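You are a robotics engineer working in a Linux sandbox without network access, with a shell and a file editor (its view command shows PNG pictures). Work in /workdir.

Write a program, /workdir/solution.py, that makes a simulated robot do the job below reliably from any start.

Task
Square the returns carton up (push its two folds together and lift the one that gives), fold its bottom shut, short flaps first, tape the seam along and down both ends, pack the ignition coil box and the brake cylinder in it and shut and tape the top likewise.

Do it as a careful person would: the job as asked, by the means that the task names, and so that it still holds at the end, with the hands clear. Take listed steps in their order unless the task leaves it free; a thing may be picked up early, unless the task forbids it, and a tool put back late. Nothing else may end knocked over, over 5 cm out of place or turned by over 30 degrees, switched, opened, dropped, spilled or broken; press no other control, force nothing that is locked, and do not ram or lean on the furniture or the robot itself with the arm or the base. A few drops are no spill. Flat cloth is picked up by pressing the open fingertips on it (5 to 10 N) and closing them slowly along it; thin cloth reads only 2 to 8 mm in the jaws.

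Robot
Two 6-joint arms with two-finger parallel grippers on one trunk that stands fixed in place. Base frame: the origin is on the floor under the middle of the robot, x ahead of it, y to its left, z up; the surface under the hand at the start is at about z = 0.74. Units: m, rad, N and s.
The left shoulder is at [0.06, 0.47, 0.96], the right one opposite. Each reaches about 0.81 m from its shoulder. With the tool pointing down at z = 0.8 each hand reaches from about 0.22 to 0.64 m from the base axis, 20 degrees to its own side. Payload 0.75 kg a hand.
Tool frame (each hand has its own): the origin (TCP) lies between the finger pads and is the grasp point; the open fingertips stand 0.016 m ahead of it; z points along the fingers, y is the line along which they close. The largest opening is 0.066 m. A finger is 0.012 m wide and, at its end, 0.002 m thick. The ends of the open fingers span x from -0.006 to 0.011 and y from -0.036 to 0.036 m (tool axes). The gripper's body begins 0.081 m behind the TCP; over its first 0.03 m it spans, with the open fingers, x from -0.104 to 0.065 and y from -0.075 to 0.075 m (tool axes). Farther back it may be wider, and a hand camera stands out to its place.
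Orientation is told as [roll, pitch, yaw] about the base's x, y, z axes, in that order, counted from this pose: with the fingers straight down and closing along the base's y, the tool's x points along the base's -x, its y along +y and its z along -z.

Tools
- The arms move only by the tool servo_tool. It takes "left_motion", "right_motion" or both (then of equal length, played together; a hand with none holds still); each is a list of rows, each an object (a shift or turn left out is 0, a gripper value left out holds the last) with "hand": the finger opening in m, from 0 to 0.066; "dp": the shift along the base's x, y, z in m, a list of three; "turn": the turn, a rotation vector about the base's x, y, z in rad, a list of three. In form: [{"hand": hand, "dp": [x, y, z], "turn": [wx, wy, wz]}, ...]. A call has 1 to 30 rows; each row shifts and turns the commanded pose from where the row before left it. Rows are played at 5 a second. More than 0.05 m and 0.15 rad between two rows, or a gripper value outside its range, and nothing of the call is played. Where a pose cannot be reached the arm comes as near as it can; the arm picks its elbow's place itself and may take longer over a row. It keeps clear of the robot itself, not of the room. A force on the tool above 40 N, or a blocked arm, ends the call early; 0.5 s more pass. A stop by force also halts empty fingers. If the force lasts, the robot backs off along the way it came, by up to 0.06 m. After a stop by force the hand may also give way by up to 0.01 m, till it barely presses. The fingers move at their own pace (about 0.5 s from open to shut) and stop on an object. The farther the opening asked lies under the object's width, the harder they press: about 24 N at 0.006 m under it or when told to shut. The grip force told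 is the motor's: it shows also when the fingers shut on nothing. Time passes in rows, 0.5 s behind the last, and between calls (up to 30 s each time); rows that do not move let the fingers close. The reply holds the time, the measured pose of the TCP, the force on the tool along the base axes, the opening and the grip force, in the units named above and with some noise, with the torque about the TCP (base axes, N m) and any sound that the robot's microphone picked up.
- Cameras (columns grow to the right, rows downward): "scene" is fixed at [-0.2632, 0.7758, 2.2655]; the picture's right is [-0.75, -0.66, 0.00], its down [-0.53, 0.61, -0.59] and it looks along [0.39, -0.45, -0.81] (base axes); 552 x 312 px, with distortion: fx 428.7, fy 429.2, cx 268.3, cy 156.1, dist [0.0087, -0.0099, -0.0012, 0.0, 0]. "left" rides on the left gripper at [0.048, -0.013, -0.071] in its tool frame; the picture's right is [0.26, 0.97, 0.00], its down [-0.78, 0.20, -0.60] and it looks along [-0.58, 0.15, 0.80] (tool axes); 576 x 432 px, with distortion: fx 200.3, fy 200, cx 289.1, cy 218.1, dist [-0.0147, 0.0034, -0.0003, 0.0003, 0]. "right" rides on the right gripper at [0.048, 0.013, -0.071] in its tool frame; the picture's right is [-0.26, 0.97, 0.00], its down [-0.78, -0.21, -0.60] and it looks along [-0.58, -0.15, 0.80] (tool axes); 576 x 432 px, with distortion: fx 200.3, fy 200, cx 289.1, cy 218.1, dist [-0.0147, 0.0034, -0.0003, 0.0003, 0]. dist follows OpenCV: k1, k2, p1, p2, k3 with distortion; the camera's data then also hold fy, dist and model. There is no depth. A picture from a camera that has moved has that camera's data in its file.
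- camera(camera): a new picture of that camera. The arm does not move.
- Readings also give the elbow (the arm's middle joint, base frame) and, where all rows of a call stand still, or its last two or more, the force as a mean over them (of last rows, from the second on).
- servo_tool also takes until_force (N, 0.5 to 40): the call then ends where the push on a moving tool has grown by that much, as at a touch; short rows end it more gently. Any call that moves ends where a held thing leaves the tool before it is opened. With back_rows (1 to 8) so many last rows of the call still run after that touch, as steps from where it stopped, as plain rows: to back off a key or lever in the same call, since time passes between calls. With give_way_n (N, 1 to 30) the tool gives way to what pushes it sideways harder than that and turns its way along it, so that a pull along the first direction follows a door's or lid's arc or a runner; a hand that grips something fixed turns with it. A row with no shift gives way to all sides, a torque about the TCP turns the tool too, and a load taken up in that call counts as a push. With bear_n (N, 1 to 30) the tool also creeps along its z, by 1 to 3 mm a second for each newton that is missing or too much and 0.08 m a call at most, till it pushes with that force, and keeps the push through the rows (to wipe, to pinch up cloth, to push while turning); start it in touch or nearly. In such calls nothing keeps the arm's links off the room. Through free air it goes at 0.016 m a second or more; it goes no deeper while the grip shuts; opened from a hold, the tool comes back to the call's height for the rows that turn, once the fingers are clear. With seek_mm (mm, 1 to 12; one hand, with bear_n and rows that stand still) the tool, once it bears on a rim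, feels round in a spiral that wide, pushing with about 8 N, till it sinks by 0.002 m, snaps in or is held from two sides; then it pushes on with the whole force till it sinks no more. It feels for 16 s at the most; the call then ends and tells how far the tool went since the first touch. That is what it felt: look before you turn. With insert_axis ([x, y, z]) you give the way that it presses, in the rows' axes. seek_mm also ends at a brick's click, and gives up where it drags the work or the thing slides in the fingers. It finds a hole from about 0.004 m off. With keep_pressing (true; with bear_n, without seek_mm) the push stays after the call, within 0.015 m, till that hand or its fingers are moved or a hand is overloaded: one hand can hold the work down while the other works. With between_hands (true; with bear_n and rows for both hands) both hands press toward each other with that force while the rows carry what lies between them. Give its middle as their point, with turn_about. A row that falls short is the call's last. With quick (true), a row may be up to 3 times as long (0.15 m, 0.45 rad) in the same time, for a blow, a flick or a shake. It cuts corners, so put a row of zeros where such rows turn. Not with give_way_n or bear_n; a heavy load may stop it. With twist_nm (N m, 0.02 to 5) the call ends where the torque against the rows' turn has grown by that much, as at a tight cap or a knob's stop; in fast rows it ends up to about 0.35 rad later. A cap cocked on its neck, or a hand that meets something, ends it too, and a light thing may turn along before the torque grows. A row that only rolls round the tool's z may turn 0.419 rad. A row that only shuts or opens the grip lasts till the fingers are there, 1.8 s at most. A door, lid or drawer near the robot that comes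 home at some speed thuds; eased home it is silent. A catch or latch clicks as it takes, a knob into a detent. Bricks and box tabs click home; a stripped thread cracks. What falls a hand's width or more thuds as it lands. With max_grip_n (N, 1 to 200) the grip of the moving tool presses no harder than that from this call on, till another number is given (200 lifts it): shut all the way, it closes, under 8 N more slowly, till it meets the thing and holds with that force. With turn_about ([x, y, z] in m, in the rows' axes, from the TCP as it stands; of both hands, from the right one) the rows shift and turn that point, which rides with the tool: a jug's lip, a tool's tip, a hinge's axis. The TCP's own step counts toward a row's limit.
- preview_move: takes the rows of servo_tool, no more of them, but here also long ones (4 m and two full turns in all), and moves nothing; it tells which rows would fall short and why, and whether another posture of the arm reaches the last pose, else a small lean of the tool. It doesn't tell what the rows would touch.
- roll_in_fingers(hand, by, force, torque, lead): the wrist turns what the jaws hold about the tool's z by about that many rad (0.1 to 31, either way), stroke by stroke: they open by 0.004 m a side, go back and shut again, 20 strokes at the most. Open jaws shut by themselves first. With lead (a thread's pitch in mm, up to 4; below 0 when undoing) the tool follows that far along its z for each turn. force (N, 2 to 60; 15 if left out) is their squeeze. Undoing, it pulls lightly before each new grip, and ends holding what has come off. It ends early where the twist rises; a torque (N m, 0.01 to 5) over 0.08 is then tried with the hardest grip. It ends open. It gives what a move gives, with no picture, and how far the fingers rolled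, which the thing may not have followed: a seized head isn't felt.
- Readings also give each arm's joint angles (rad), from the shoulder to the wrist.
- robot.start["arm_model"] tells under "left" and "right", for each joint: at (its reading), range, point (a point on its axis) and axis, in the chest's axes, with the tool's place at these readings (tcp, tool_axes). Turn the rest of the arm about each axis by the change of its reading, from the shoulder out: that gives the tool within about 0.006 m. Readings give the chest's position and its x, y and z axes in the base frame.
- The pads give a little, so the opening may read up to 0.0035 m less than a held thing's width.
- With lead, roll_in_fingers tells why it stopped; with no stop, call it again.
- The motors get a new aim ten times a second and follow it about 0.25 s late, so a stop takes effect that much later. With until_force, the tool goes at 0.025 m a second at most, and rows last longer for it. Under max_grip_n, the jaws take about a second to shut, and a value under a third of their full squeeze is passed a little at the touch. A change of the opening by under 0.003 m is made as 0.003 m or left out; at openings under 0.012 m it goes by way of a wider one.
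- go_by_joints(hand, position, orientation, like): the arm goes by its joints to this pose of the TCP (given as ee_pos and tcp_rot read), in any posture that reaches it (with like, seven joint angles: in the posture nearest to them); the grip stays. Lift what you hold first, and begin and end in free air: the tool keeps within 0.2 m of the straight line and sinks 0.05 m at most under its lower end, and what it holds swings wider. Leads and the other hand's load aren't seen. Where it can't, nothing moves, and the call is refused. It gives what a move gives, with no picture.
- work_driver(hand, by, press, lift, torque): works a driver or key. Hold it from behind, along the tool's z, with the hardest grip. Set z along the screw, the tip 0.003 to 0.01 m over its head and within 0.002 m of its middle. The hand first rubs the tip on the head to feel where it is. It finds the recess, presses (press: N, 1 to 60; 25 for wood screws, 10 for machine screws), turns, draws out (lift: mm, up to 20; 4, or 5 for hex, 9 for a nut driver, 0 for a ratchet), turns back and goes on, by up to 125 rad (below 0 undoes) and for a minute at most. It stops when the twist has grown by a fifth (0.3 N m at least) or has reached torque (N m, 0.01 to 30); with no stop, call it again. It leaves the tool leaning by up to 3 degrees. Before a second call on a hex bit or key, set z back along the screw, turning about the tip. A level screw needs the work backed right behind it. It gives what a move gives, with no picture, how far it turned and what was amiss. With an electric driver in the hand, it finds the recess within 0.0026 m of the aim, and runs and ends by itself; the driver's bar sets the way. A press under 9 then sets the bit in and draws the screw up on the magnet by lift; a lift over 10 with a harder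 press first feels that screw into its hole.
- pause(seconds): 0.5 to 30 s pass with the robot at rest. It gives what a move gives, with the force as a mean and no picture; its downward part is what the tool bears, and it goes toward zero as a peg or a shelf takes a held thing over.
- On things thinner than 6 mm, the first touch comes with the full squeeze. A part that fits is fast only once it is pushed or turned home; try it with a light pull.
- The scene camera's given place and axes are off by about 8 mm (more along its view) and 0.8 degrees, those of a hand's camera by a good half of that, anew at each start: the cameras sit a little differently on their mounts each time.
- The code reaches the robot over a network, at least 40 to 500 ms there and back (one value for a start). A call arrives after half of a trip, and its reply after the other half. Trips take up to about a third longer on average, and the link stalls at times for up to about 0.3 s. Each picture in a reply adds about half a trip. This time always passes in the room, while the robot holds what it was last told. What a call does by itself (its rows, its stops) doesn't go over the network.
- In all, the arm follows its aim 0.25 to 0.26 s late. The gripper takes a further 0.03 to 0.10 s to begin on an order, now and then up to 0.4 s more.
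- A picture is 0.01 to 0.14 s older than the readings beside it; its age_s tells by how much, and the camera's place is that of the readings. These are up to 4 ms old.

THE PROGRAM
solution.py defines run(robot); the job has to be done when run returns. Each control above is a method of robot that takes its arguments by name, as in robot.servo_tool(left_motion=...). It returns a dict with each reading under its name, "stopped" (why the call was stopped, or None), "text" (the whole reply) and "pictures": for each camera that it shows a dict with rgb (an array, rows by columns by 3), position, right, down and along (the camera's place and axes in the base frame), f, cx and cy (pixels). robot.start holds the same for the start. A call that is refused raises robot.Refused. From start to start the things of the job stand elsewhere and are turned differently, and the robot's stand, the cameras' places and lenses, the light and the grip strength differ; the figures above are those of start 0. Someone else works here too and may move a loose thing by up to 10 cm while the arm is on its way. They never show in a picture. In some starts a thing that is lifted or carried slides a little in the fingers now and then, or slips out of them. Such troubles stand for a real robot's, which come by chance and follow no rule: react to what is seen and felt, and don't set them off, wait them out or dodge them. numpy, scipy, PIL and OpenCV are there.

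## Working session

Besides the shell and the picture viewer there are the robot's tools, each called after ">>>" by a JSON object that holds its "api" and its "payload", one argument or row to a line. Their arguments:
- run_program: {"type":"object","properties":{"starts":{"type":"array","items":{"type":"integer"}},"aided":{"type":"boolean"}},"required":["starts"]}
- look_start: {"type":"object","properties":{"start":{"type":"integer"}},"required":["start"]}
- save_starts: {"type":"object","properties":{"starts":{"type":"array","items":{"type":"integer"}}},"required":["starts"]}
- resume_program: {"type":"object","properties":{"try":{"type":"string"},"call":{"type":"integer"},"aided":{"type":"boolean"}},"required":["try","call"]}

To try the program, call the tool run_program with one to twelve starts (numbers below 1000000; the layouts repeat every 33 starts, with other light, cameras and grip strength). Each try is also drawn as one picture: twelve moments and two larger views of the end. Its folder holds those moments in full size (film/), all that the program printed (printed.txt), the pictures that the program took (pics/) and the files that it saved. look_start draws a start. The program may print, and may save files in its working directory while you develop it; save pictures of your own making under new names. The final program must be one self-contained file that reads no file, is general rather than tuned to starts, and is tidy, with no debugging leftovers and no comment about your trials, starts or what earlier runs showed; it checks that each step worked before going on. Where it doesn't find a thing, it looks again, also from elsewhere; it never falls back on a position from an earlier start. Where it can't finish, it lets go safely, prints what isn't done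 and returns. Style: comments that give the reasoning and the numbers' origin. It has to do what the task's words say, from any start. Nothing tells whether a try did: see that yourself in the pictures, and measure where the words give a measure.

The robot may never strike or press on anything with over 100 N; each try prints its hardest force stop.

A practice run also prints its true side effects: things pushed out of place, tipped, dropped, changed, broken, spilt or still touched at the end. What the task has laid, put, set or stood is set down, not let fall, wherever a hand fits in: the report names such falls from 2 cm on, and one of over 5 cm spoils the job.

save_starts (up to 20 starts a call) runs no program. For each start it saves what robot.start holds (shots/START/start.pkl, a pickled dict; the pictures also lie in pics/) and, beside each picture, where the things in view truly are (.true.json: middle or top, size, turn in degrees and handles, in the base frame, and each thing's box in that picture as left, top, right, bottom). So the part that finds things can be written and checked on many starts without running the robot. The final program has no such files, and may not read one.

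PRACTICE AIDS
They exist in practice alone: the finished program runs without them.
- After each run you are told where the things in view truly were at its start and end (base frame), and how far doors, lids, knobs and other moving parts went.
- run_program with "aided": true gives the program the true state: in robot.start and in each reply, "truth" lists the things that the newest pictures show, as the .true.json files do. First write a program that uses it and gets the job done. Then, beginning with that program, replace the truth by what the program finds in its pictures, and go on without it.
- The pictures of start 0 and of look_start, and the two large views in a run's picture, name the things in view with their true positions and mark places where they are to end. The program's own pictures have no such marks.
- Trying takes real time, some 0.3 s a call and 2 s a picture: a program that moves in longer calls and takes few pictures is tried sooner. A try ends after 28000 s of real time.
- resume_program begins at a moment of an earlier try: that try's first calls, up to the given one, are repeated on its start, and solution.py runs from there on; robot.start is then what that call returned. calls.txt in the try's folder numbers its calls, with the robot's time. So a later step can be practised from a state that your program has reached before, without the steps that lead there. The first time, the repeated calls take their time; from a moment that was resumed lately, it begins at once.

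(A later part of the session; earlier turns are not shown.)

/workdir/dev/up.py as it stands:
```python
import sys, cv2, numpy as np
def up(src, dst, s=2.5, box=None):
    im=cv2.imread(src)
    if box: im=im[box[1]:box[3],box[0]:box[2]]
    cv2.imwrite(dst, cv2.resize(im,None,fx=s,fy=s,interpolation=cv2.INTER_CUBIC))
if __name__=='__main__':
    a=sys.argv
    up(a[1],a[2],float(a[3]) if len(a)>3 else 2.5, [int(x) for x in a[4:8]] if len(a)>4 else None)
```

View /workdir/view/a.png

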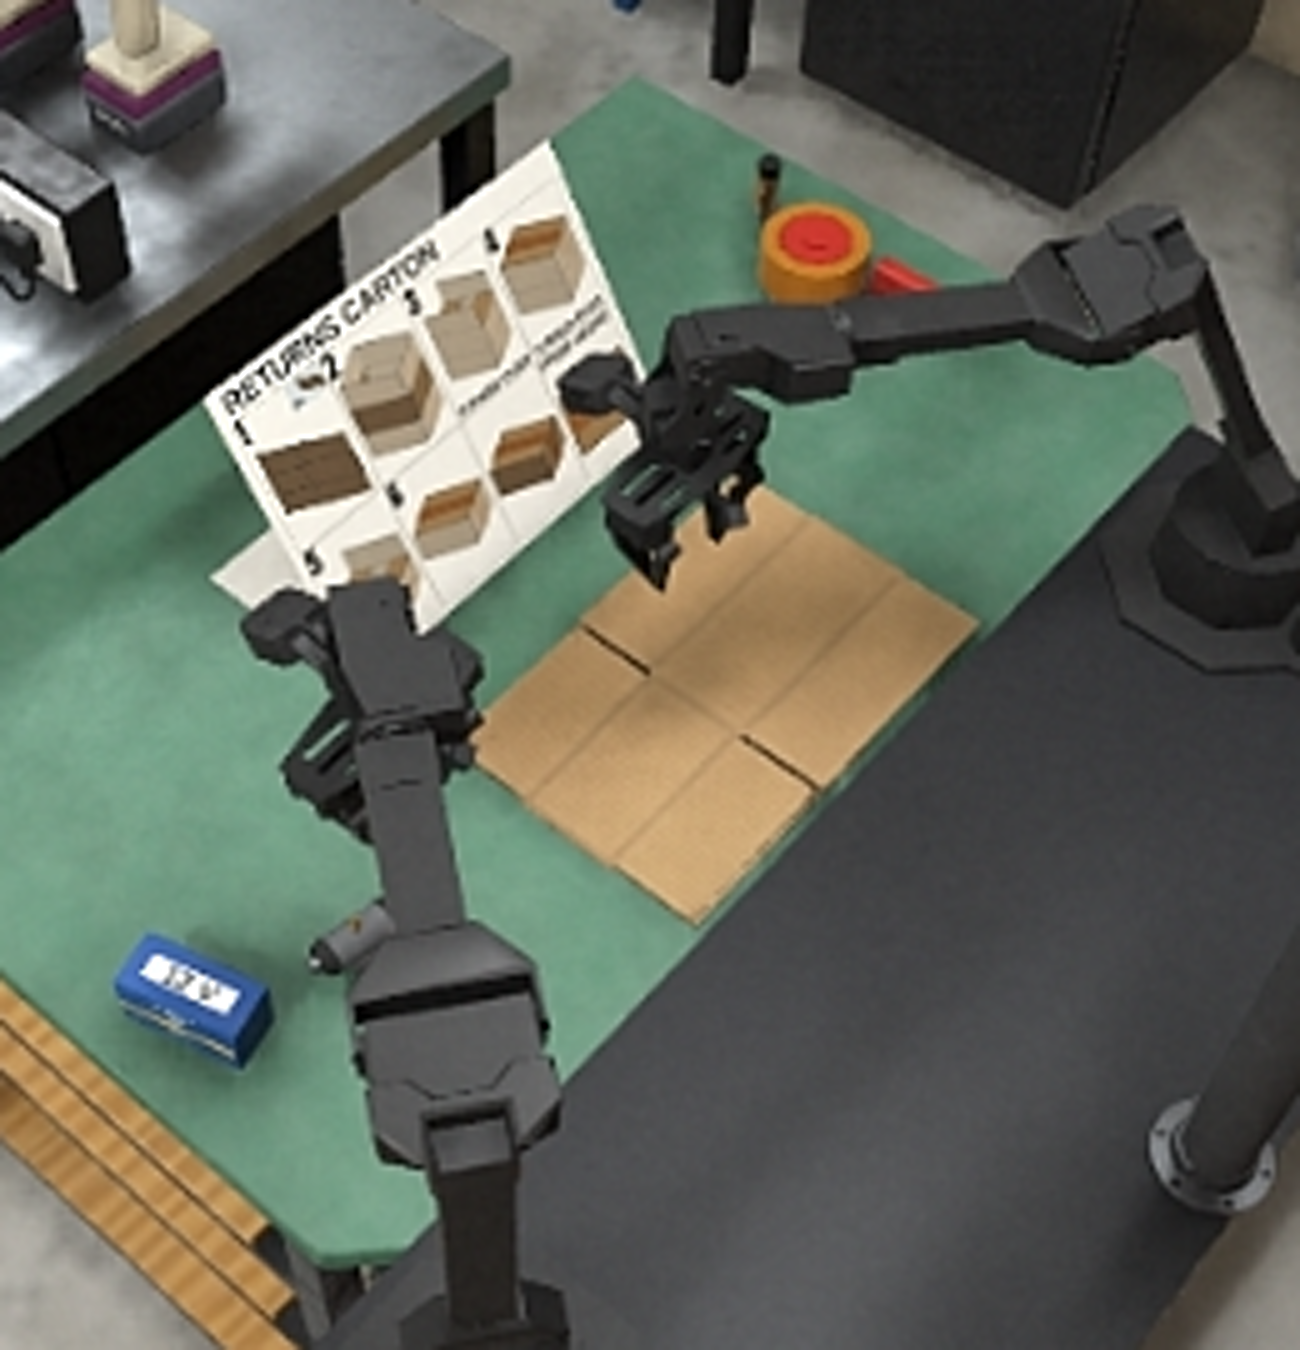

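View /workdir/view/b.png

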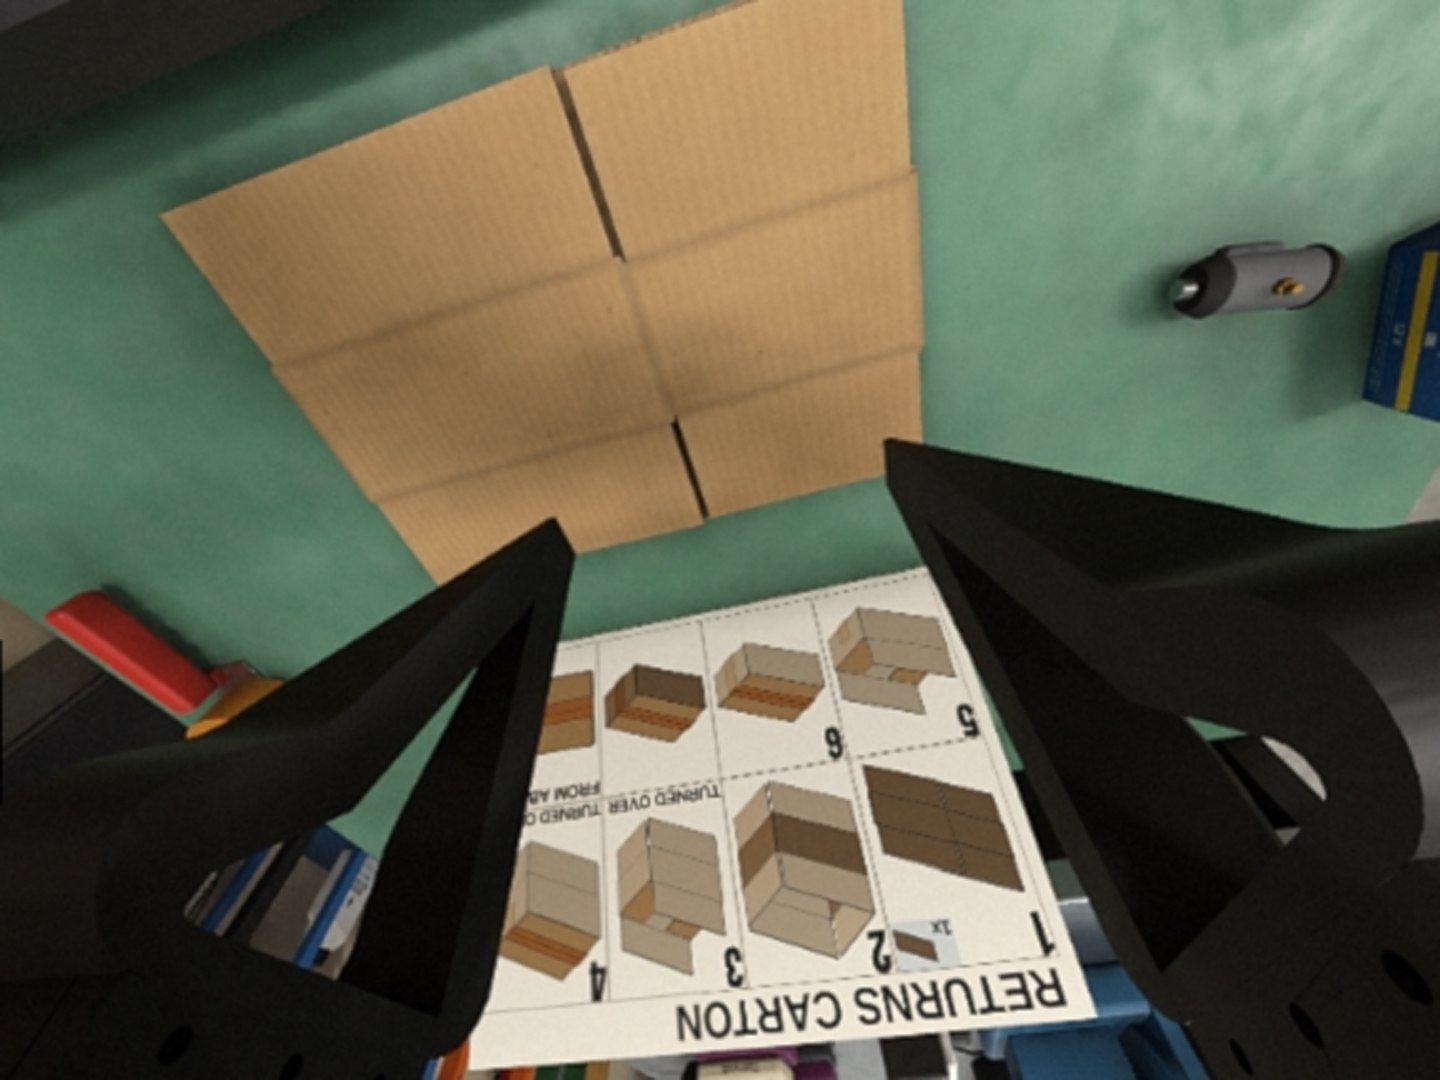

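```bash
cd /workdir; python3 - <<'E'
import cv2,numpy as np
for k,rng in enumerate([range(0,12),range(12,24),range(24,33)]):
    ims=[]
    for s in rng:
        im=cv2.imread(f'shots/{s}/pics/000_scene.png'); 
        im=cv2.resize(im,(552,312))
        cv2.putText(im,str(s),(5,20),0,0.7,(0,255,255),2); ims.append(im)
    while len(ims)<12: ims.append(np.zeros_like(ims[0]))
    cv2.imwrite(f'view/m{k}.png',np.vstack([np.hstack(ims[i:i+3]) for i in range(0,12,3)]))
import json
names={}
for s in range(33):
    for c in ['scene','left','right']:
        for t in json.load(open(f'/workdir/shots/{s}/pics/000_{c}.true.json'))['things']:
            names.setdefault(t['name'],{})[s]=t
for n,v in names.items(): print(n,len(v))
E
```

```text
returns carton 18
ignition coil box 33
returns carton inside 33
brake cylinder 33
returns carton left wall 33
returns carton left bottom flap 33
returns carton front bottom flap 31
returns carton left top flap 33
returns carton front top flap 33
returns carton back wall 33
returns carton back bottom flap 33
returns carton back top flap 33
carton leaflet 24
returns carton right top flap 6
returns carton right wall 7
returns carton right bottom flap 7
```

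View /workdir/view/m0.png

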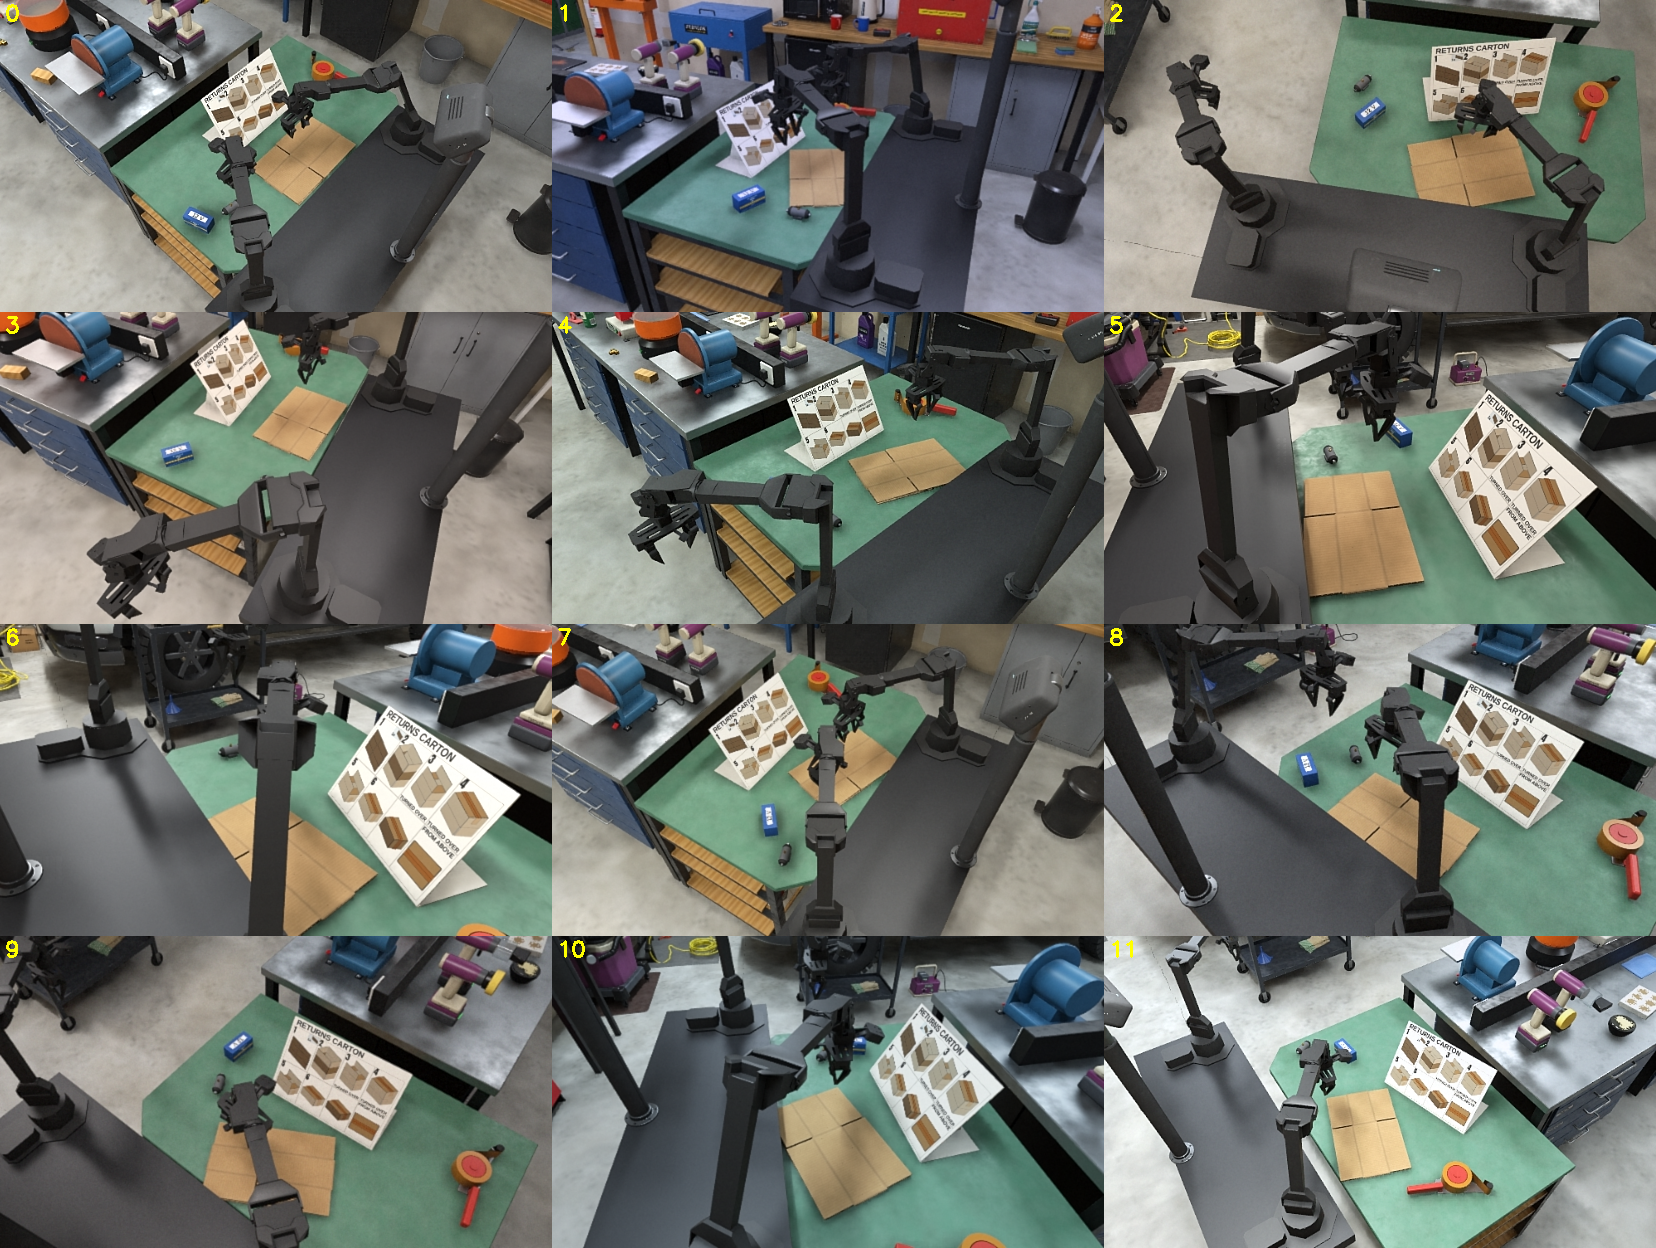

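View /workdir/view/m1.png

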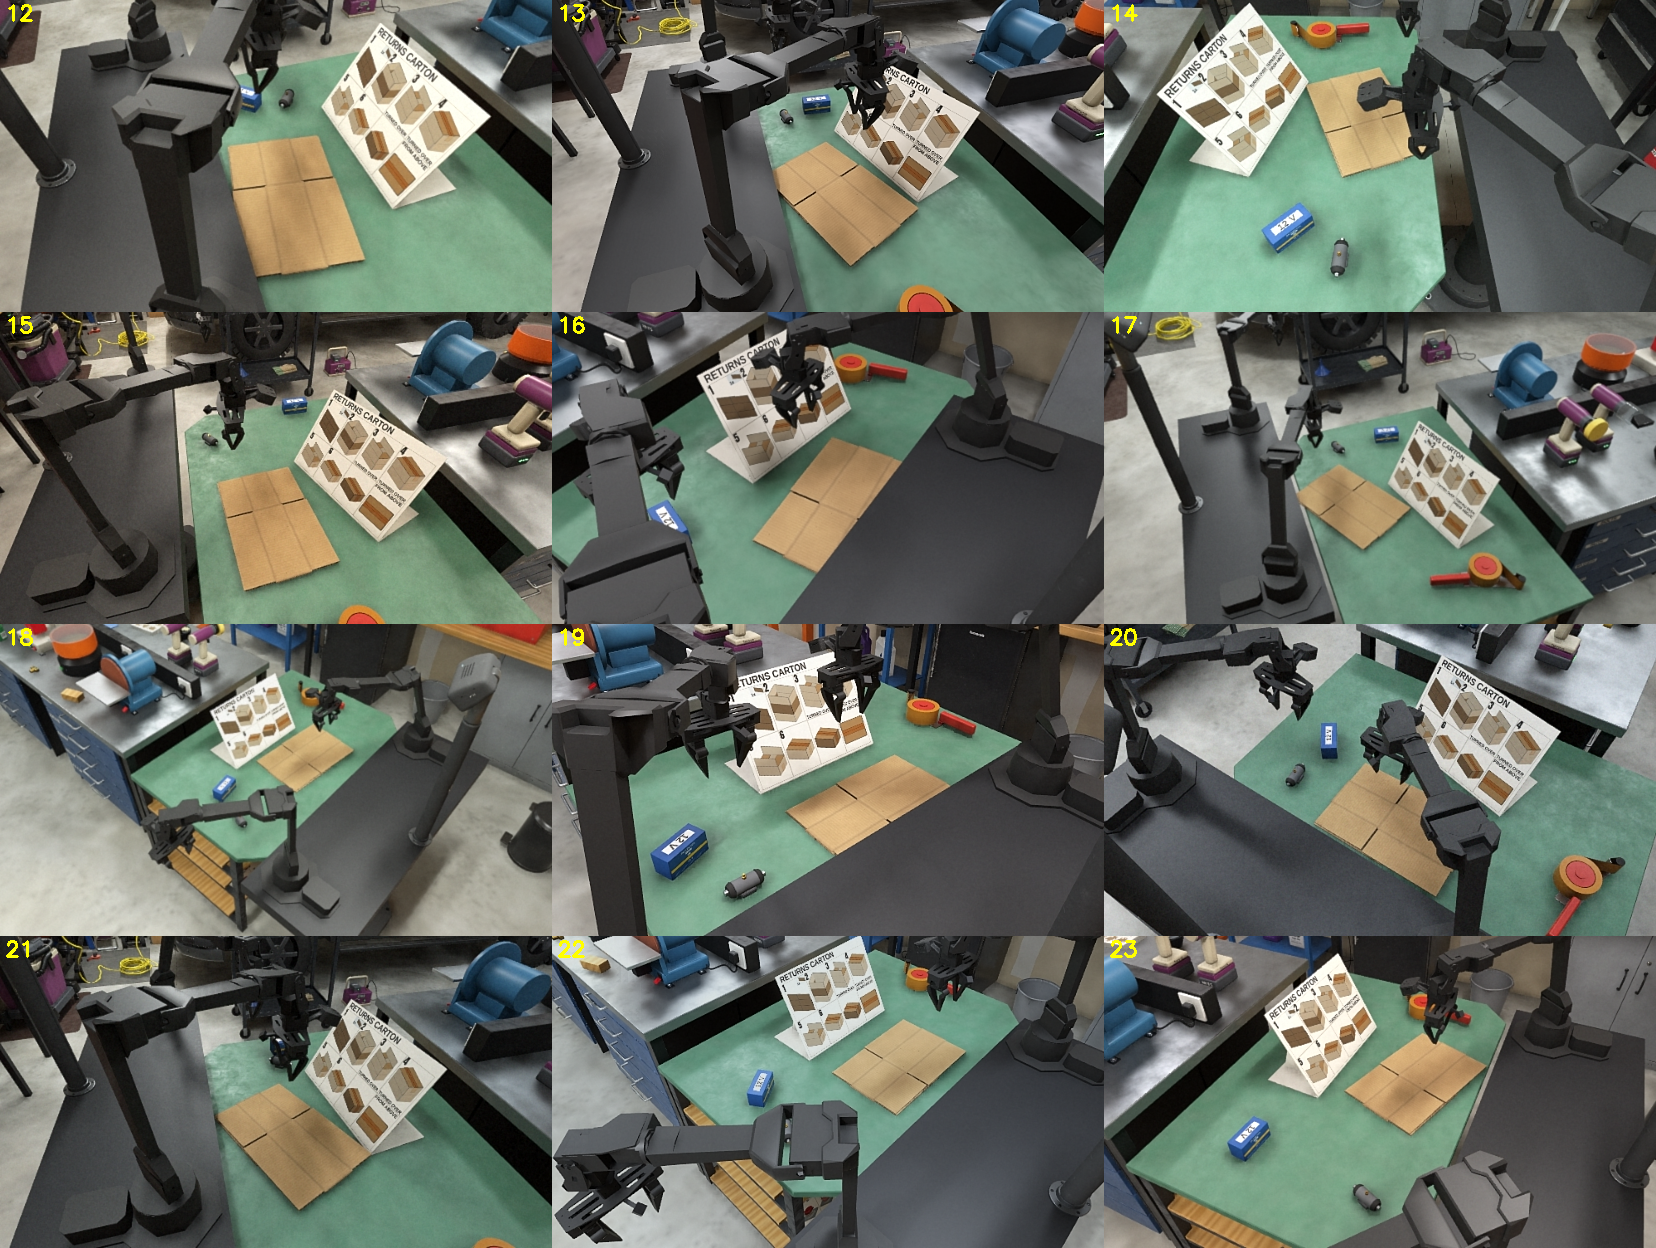

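View /workdir/view/m2.png

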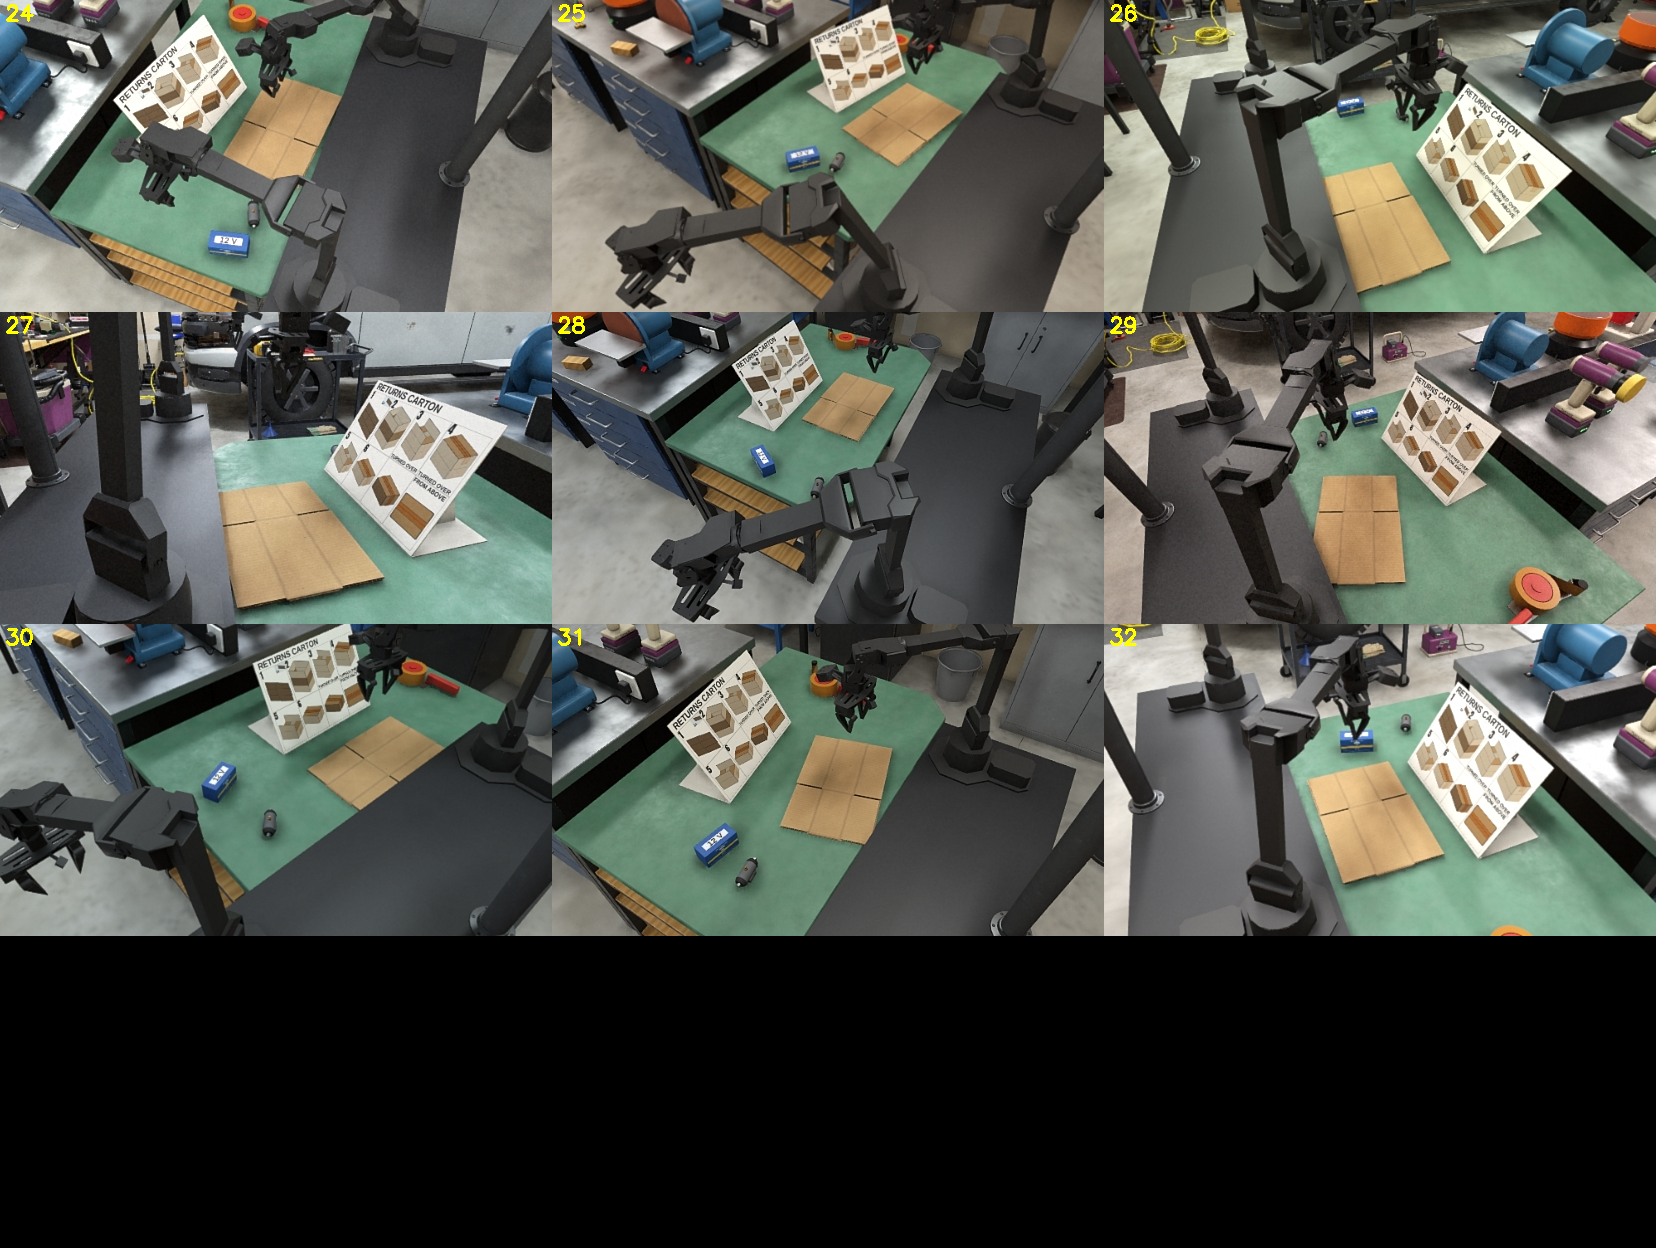

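```bash
cd /workdir; python3 - <<'E'
import json,glob,pickle
for s in range(33):
    T={}
    for c in ['scene','left','right']:
        for t in json.load(open(f'/workdir/shots/{s}/pics/000_{c}.true.json'))['things']:
            T[t['name']]=t
    print(s,[(n[15:],t['now']) for n,t in T.items() if 'wall' in n or ('flap' in n and t['now']!=0)], end=' ')
    if 'returns carton right wall' in T and s<12:
        print()
        for n,t in T.items():
            if 'carton' in n: print('   ',{k:v for k,v in t.items() if k!='box'})
    print()
E
```

```text
0 [('left wall', 2.0), ('back wall', 178.0)] 
1 [('back wall', 178.0), ('left wall', 2.0)] 
2 [('left wall', 2.0), ('back wall', 178.0)] 
3 [('left wall', 2.0), ('back wall', 178.0)] 
4 [('left wall', 2.0), ('back wall', 178.0)] 
5 [('left wall', 2.0), ('back wall', 178.0), ('right wall', 2.0)] 
    {'name': 'returns carton', 'centre': [0.324, -0.128, 0.742], 'size': [0.24, 0.101, 0.004], 'yaw': -95.0, 'tilt': 0, 'foot_top_z': [0.74, 0.743]}
    {'name': 'returns carton inside', 'top': [0.28, -0.124, 0.828], 'size': [0.228, 0.158], 'yaw': -95.0}
    {'name': 'returns carton left wall', 'centre': [0.327, -0.093, 0.749], 'moves': 'turns', 'axis': [-1.0, 0.09, 0.0], 'pivot': [0.32, -0.178, 0.75], 'now': 2.0, 'shut_open': [90.0, 0.0]}
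    {'name': 'returns carton front top flap', 'centre': [0.418, -0.136, 0.742], 'handles': [[0.452, -0.14, 0.742]], 'moves': 'turns', 'axis': [-0.09, -1.0, 0.0], 'pivot': [0.375, -0.133, 0.742], 'now': 0.0, 'shut_open': [90.0, 0.0]}
    {'name': 'returns carton back top flap', 'centre': [0.403, -0.306, 0.752], 'handles': [[0.437, -0.309, 0.752]], 'moves': 'turns', 'axis': [0.09, 1.0, 0.0], 'pivot': [0.36, -0.302, 0.752], 'now': 0.0, 'shut_open': [90.0, 0.0]}
    {'name': 'returns carton left top flap', 'centre': [0.417, -0.101, 0.749], 'handles': [[0.452, -0.104, 0.749]], 'moves': 'turns', 'axis': [0.09, 1.0, -0.03], 'pivot': [0.374, -0.097, 0.749], 'now': 0.0, 'shut_open': [90.0, 0.0]}
    {'name': 'returns carton back wall', 'centre': [0.309, -0.297, 0.752], 'moves': 'turns', 'axis': [-1.0, 0.09, 0.0], 'pivot': [0.299, -0.417, 0.75], 'now': 178.0, 'shut_open': [90.0, 0.0]}
    {'name': 'returns carton left bottom flap', 'centre': [0.238, -0.085, 0.749], 'handles': [[0.201, -0.109, 0.75]], 'moves': 'turns', 'axis': [-0.09, -1.0, 0.03], 'pivot': [0.281, -0.089, 0.749], 'now': 0.0, 'shut_open': [90.0, 0.0]}
    {'name': 'returns carton right top flap', 'centre': [0.396, -0.34, 0.745], 'handles': [[0.43, -0.343, 0.745]], 'moves': 'turns', 'axis': [-0.09, -1.0, 0.03], 'pivot': [0.353, -0.337, 0.745], 'now': -0.0, 'shut_open': [90.0, 0.0]}
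    {'name': 'returns carton right wall', 'centre': [0.306, -0.333, 0.745], 'moves': 'turns', 'axis': [-1.0, 0.09, 0.0], 'pivot': [0.314, -0.248, 0.743], 'now': 2.0, 'shut_open': [90.0, 0.0]}
    {'name': 'returns carton front bottom flap', 'centre': [0.231, -0.12, 0.742], 'handles': [[0.2, -0.078, 0.742]], 'moves': 'turns', 'axis': [0.09, 1.0, 0.0], 'pivot': [0.274, -0.124, 0.742], 'now': 0.0, 'shut_open': [90.0, 0.0]}
    {'name': 'returns carton back bottom flap', 'centre': [0.216, -0.289, 0.752], 'handles': [[0.178, -0.325, 0.752]], 'moves': 'turns', 'axis': [-0.09, -1.0, 0.0], 'pivot': [0.259, -0.293, 0.752], 'now': 0.0, 'shut_open': [90.0, 0.0]}
    {'name': 'returns carton right bottom flap', 'centre': [0.217, -0.324, 0.745], 'handles': [[0.184, -0.294, 0.744]], 'moves': 'turns', 'axis': [0.09, 1.0, -0.03], 'pivot': [0.26, -0.328, 0.745], 'now': -0.0, 'shut_open': [90.0, 0.0]}
    {'name': 'carton leaflet', 'centre': [0.695, -0.247, 0.873], 'size': [0.42, 0.193, 0.265], 'yaw': -90.0, 'tilt': 0, 'foot_top_z': [0.74, 1.005]}

6 [('left wall', 2.0), ('back wall', 178.0), ('right wall', 2.0)] 
    {'name': 'returns carton', 'centre': [0.292, -0.022, 0.742], 'size': [0.24, 0.101, 0.004], 'yaw': -81.0, 'tilt': 0, 'foot_top_z': [0.74, 0.743]}
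    {'name': 'returns carton inside', 'top': [0.248, -0.029, 0.828], 'size': [0.228, 0.158], 'yaw': -81.0}
    {'name': 'returns carton left top flap', 'centre': [0.375, 0.028, 0.749], 'handles': [[0.41, 0.033, 0.749]], 'moves': 'turns', 'axis': [-0.16, 0.99, -0.03], 'pivot': [0.333, 0.021, 0.749], 'now': 0.0, 'shut_open': [90.0, 0.0]}
    {'name': 'returns carton front top flap', 'centre': [0.385, -0.006, 0.742], 'handles': [[0.419, -0.001, 0.742]], 'moves': 'turns', 'axis': [0.16, -0.99, 0.0], 'pivot': [0.342, -0.013, 0.742], 'now': 0.0, 'shut_open': [90.0, 0.0]}
    {'name': 'returns carton left wall', 'centre': [0.287, 0.013, 0.749], 'moves': 'turns', 'axis': [-0.99, -0.16, 0.0], 'pivot': [0.301, -0.071, 0.75], 'now': 2.0, 'shut_open': [90.0, 0.0]}
    {'name': 'returns carton left bottom flap', 'centre': [0.198, -0.002, 0.749], 'handles': [[0.168, -0.034, 0.75]], 'moves': 'turns', 'axis': [0.16, -0.99, 0.03], 'pivot': [0.241, 0.005, 0.749], 'now': 0.0, 'shut_open': [90.0, 0.0]}
    {'name': 'returns carton back top flap', 'centre': [0.413, -0.174, 0.752], 'handles': [[0.447, -0.168, 0.752]], 'moves': 'turns', 'axis': [-0.16, 0.99, 0.0], 'pivot': [0.37, -0.181, 0.752], 'now': 0.0, 'shut_open': [90.0, 0.0]}
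    {'name': 'returns carton front bottom flap', 'centre': [0.2, -0.037, 0.742], 'handles': [[0.159, -0.004, 0.742]], 'moves': 'turns', 'axis': [-0.16, 0.99, 0.0], 'pivot': [0.243, -0.03, 0.742], 'now': 0.0, 'shut_open': [90.0, 0.0]}
    {'name': 'returns carton back wall', 'centre': [0.32, -0.189, 0.752], 'moves': 'turns', 'axis': [-0.99, -0.16, 0.0], 'pivot': [0.34, -0.308, 0.75], 'now': 178.0, 'shut_open': [90.0, 0.0]}
    {'name': 'returns carton right top flap', 'centre': [0.415, -0.209, 0.745], 'handles': [[0.449, -0.203, 0.745]], 'moves': 'turns', 'axis': [0.16, -0.99, 0.03], 'pivot': [0.372, -0.216, 0.745], 'now': -0.0, 'shut_open': [90.0, 0.0]}
    {'name': 'returns carton right wall', 'centre': [0.326, -0.224, 0.745], 'moves': 'turns', 'axis': [-0.99, -0.16, 0.0], 'pivot': [0.312, -0.14, 0.743], 'now': 2.0, 'shut_open': [90.0, 0.0]}
    {'name': 'returns carton back bottom flap', 'centre': [0.228, -0.205, 0.752], 'handles': [[0.2, -0.249, 0.752]], 'moves': 'turns', 'axis': [0.16, -0.99, 0.0], 'pivot': [0.27, -0.197, 0.752], 'now': 0.0, 'shut_open': [90.0, 0.0]}
    {'name': 'returns carton right bottom flap', 'centre': [0.237, -0.239, 0.745], 'handles': [[0.198, -0.217, 0.744]], 'moves': 'turns', 'axis': [-0.16, 0.99, -0.03], 'pivot': [0.28, -0.231, 0.745], 'now': -0.0, 'shut_open': [90.0, 0.0]}
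    {'name': 'carton leaflet', 'centre': [0.623, -0.199, 0.873], 'size': [0.42, 0.193, 0.265], 'yaw': -101.0, 'tilt': 0, 'foot_top_z': [0.74, 1.005]}

7 [('left wall', 2.0), ('back wall', 178.0)] 
8 [('left wall', 2.0), ('back wall', 178.0)] 
9 [('left wall', 2.0), ('back wall', 178.0)] 
10 [('left wall', 2.0), ('back wall', 178.0)] 
11 [('left wall', 2.0), ('back wall', 178.0)] 
12 [('left wall', 2.0), ('back wall', 178.0), ('right wall', 2.0)] 
13 [('back wall', 178.0), ('left wall', 2.0)] 
14 [('left wall', 2.0), ('back wall', 178.0)] 
15 [('left wall', 2.0), ('back wall', 178.0), ('right wall', 2.0)] 
16 [('back wall', 178.0), ('left wall', 2.0)] 
17 [('left wall', 2.0), ('back wall', 178.0)] 
18 [('left wall', 2.0), ('back wall', 178.0)] 
19 [('left wall', 2.0), ('back wall', 178.0)] 
20 [('back wall', 178.0), ('left wall', 2.0)] 
21 [('back wall', 178.0), ('left wall', 2.0)] 
22 [('left wall', 2.0), ('back wall', 178.0)] 
23 [('left wall', 2.0), ('back wall', 178.0)] 
24 [('left wall', 2.0), ('back wall', 178.0)] 
25 [('left wall', 2.0), ('back wall', 178.0)] 
26 [('back wall', 178.0), ('left wall', 2.0), ('right wall', 2.0)] 
27 [('left wall', 2.0), ('back wall', 178.0), ('right wall', 2.0)] 
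28 [('left wall', 2.0), ('back wall', 178.0)] 
29 [('left wall', 2.0), ('back wall', 178.0)] 
30 [('left wall', 2.0), ('back wall', 178.0)] 
31 [('back wall', 178.0), ('left wall', 2.0)] 
32 [('left wall', 2.0), ('back wall', 178.0), ('right wall', 2.0)] 
```

>>> {"api": "look_start", "payload": {
  "start": 11
}}

```text
t: 0.0
left_ee_pos: [0.3331, 0.7104, 1.0805]
left_tcp_rot: [-0.019, 0.021, 0.004]
left_contact_force: [-0.8, 0.1, 0.2]
left_torque: [0.0, 0.02, 0.03]
left_width: 0.066
left_grasp_force: 0.0
left_joint angles: [-0.723, 0.037, 0.0, 1.459, 0.0, 1.674, -0.719]
left_elbow: [0.113, 0.517, 1.258]
right_ee_pos: [0.3314, -0.1189, 1.0032]
right_tcp_rot: [-0.012, 0.011, 0.005]
right_contact_force: [0.2, 0.4, 0.4]
right_torque: [-0.01, 0.02, -0.03]
right_width: 0.066
right_grasp_force: 0.1
right_joint angles: [0.913, 0.309, 0.0, 1.344, 0.002, 1.503, 0.908]
right_elbow: [0.151, -0.353, 1.2281]
chest position: [-0.0001, -0.0001, 0.96]
chest axes: [[1.0, 0.0, 0.0], [0.0, 1.0, 0.0], [0.0, 0.0, 1.0]]
pictures: runs/003_start11/pics/000_scene.png, runs/003_start11/pics/000_right.png, runs/003_start11/pics/000_left.png
```

```bash
cd /workdir
cat > solution.py <<'E'
import numpy as np, cv2
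from scipy.spatial.transform import Rotation as Rot
R0=np.diag([-1.,1,-1])
def R_of(rpy): return Rot.from_euler('xyz',rpy).as_matrix()@R0
def run(robot):
    st={'r':robot.start}
    def pose(h): return np.array(st['r'][h+'_ee_pos']),R_of(st['r'][h+'_tcp_rot'])
    def go(h,p,R,hand=None):
        p0,Ra=pose(h); d=np.array(p)-p0; w=Rot.from_matrix(R@Ra.T).as_rotvec()
        n=int(max(np.linalg.norm(d)/0.03,np.linalg.norm(w)/0.12))+1
        rows=[{'dp':list(d/n),'turn':list(w/n)} for i in range(n)]
        if hand is not None: rows[0]['hand']=hand
        r=robot.servo_tool(**{h+'_motion':rows}); st['r']=r
        print(h,'target',np.round(p,4),'got',r[h+'_ee_pos'],'roterr',np.round(Rot.from_matrix(pose(h)[1]@R.T).as_rotvec(),3),r[h+'_contact_force'],r['stopped'],list(r['pictures']))
        return r
    r=go('right',[0.35,-0.45,1.0],R_of([0,0,0]))
    print(r['text']); print(list(r.keys()))
    for i in range(3):
        r=robot.servo_tool(right_motion=[{'dp':[0,0,0]}]); st['r']=r; print(r['right_ee_pos'],r['t'])
    for i in range(3):
        r=robot.servo_tool(right_motion=[{'dp':[0,0,0.002]}]); st['r']=r; print(r['right_ee_pos'],r['t'])
    r=robot.camera(camera='right'); print(r['text']); print(r.get('truth'))
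    r=robot.camera(camera='scene');print(r.get('truth'))
    r=go('right',[0.42,-0.55,0.9],R_of([0,0.3,0]))
    r=robot.camera(camera='right');print(r.get('truth'))
    r=go('left',[0.42,-0.05,0.95],R_of([0,-0.3,-0.3]))
    r=robot.camera(camera='left')
    print(robot.preview_move(right_motion=[{'dp':[0.3,0,0]}])['text'])
    print([x for x in dir(robot) if not x.startswith('_')])
E
```

```text
(no output)
```

>>> {"api": "run_program", "payload": {
  "starts": [0],
  "aided": true
}}

```text
start 0: the program ran to its end; ended at 13 s after 14 calls; force stops 0; side effects: none; picture: runs/004_start0/film.png
truly, at the start (base frame, m): returns carton middle [0.352, -0.065, 0.742], turned -90.0 degrees; ignition coil box middle [0.461, 0.373, 0.767], turned -166.0 degrees; returns carton inside top [0.307, -0.065, 0.828], turned -90.0 degrees; brake cylinder middle [0.409, 0.245, 0.763], turned 80.0 degrees; returns carton left wall middle [0.352, -0.03, 0.749], turned to 2.0 degrees (shut 90.0, open 0.0); returns carton left bottom flap middle [0.262, -0.03, 0.749], turned to 0.0 degrees (shut 90.0, open 0.0); returns carton front bottom flap middle [0.258, -0.065, 0.742], turned to 0.0 degrees (shut 90.0, open 0.0); returns carton left top flap middle [0.442, -0.03, 0.749], turned to 0.0 degrees (shut 90.0, open 0.0); returns carton front top flap middle [0.446, -0.065, 0.742], turned to 0.0 degrees (shut 90.0, open 0.0); returns carton back wall middle [0.352, -0.235, 0.752], turned to 178.0 degrees (shut 90.0, open 0.0); returns carton back bottom flap middle [0.258, -0.235, 0.752], turned to 0.0 degrees (shut 90.0, open 0.0); returns carton back top flap middle [0.446, -0.235, 0.752], turned to 0.0 degrees (shut 90.0, open 0.0); carton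 leaflet middle [0.682, -0.15, 0.873], turned -90.0 degrees
truly, at the end (base frame, m): ignition coil box middle [0.461, 0.373, 0.767], turned -166.0 degrees; returns carton inside top [0.307, -0.065, 0.828], turned -90.0 degrees; brake cylinder middle [0.409, 0.245, 0.763], turned 80.0 degrees; returns carton left top flap middle [0.442, -0.03, 0.749], turned to 0.0 degrees (shut 90.0, open 0.0); returns carton front top flap middle [0.446, -0.065, 0.742], turned to 0.0 degrees (shut 90.0, open 0.0); returns carton left wall middle [0.352, -0.03, 0.749], turned to 2.0 degrees (shut 90.0, open 0.0); red tape gun middle [0.565, -0.625, 0.769], turned 0.0 degrees; returns carton left bottom flap middle [0.262, -0.03, 0.749], turned to 0.0 degrees (shut 90.0, open 0.0); returns carton front bottom flap middle [0.258, -0.065, 0.742], turned to 0.0 degrees (shut 90.0, open 0.0); returns carton back top flap middle [0.446, -0.235, 0.752], turned to 0.0 degrees (shut 90.0, open 0.0); returns carton back wall middle [0.352, -0.235, 0.752], turned to 178.0 degrees (shut 90.0, open 0.0); carton leaflet middle [0.682, -0.15, 0.873], turned -90.0 degrees; returns carton right top flap middle [0.442, -0.27, 0.745], turned to -0.0 degrees (shut 90.0, open 0.0); returns carton right wall middle [0.352, -0.27, 0.745], turned to 2.0 degrees (shut 90.0, open 0.0); returns carton back bottom flap middle [0.258, -0.235, 0.752], turned to 0.0 degrees (shut 90.0, open 0.0)
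truly, parts that move: returns carton left wall turns from 90 (shut) to 0 (open) degrees: 2 at the start, 2 to 2 on the way, 2 at the end; returns carton left bottom flap turns from 90 (shut) to 0 (open) degrees: 0 at the start, 0 to 0 on the way, 0 at the end; returns carton front bottom flap turns from 90 (shut) to 0 (open) degrees: 0 at the start, 0 to 0 on the way, 0 at the end; returns carton left top flap turns from 90 (shut) to 0 (open) degrees: 0 at the start, 0 to 0 on the way, 0 at the end; returns carton front top flap turns from 90 (shut) to 0 (open) degrees: 0 at the start, 0 to 0 on the way, 0 at the end; returns carton back wall turns from 90 (shut) to 0 (open) degrees: 178 at the start, 178 to 178 on the way, 178 at the end; returns carton back bottom flap turns from 90 (shut) to 0 (open) degrees: 0 at the start, 0 to 0 on the way, 0 at the end; returns carton back top flap turns from 90 (shut) to 0 (open) degrees: 0 at the start, 0 to 0 on the way, 0 at the end
[0.409, 0.245, 0.763], 'size': [0.092, 0.038, 0.046], 'yaw': 80.0, 'tilt': 0, 'foot_top_z': [0.74, 0.786]}, {'name': 'red tape gun', 'centre': [0.565, -0.625, 0.769], 'size': [0.307, 0.125, 0.058], 'yaw': 0.0, 'tilt': 0, 'foot_top_z': [0.74, 0.798], 'handles': [[0.472, -0.642, 0.769]]}, {'name': 'returns carton right top flap', 'centre': [0.442, -0.27, 0.745], 'handles': [[0.477, -0.27, 0.745]], 'moves': 'turns', 'axis': [0.0, -1.0, 0.03], 'pivot': [0.399, -0.27, 0.745], 'now': -0.0, 'shut_open': [90.0, 0.0]}, {'name': 'returns carton right wall', 'centre': [0.352, -0.27, 0.745], 'moves': 'turns', 'axis': [-1.0, 0.0, 0.0], 'pivot': [0.352, -0.185, 0.743], 'now': 2.0, 'shut_open': [90.0, 0.0]}, {'name': 'returns carton back top flap', 'centre': [0.446, -0.235, 0.752], 'handles': [[0.481, -0.235, 0.752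]], 'moves': 'turns', 'axis': [0.0, 1.0, 0.0], 'pivot': [0.403, -0.235, 0.752], 'now': 0.0, 'shut_open': [90.0, 0.0]}, {'name': 'returns carton back wall', 'centre': [0.352, -0.235, 0.752], 'moves': 'turns', 'axis': [-1.0, 0.0, 0.0], 'pivot': [0.352, -0.355, 0.75], 'now': 178.0, 'shut_open': [90.0, 0.0]}, {'name': 'returns carton back bottom flap', 'centre': [0.258, -0.235, 0.752], 'handles': [[0.223, -0.274, 0.752]], 'moves': 'turns', 'axis': [0.0, -1.0, 0.0], 'pivot': [0.301, -0.235, 0.752], 'now': 0.0, 'shut_open': [90.0, 0.0]}, {'name': 'returns carton left wall', 'centre': [0.352, -0.03, 0.749], 'moves': 'turns', 'axis': [-1.0, 0.0, 0.0], 'pivot': [0.352, -0.115, 0.75], 'now': 2.0, 'shut_open': [90.0, 0.0]}, {'name': 'returns carton left bottom flap', 'centre': [0.262, -0.03, 0.749], 'handles': [[0.227, -0.057, 0.75]], 'moves': 'turns', 'axis': [0.0, -1.0, 0.03], 'pivot': [0.305, -0.03, 0.749], 'now': 0.0, 'shut_open': [90.0, 0.0]}, {'name': 'returns carton left top flap', 'centre': [0.442, -0.03, 0.749], 'handles': [[0.477, -0.03, 0.749]], 'moves': 'turns', 'axis': [0.0, 1.0, -0.03], 'pivot': [0.399, -0.03, 0.749], 'now': 0.0, 'shut_open': [90.0, 0.0]}, {'name': 'returns carton front bottom flap', 'centre': [0.258, -0.065, 0.742], 'handles': [[0.223, -0.026, 0.742]], 'moves': 'turns', 'axis': [0.0, 1.0, 0.0], 'pivot': [0.301, -0.065, 0.742], 'now': 0.0, 'shut_open': [90.0, 0.0]}]
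left target [ 0.42 -0.05  0.95] got [0.4178, -0.0388, 0.946] roterr [0.008 0.014 0.004] [-2.6, 5.2, -0.2] None []
right hand would fall short: row 1 (row 1: the arm is stretched; short by 0.132 m and 0.0 rad; no clear posture reaches the last pose from here)
['Refused', 'start']
```

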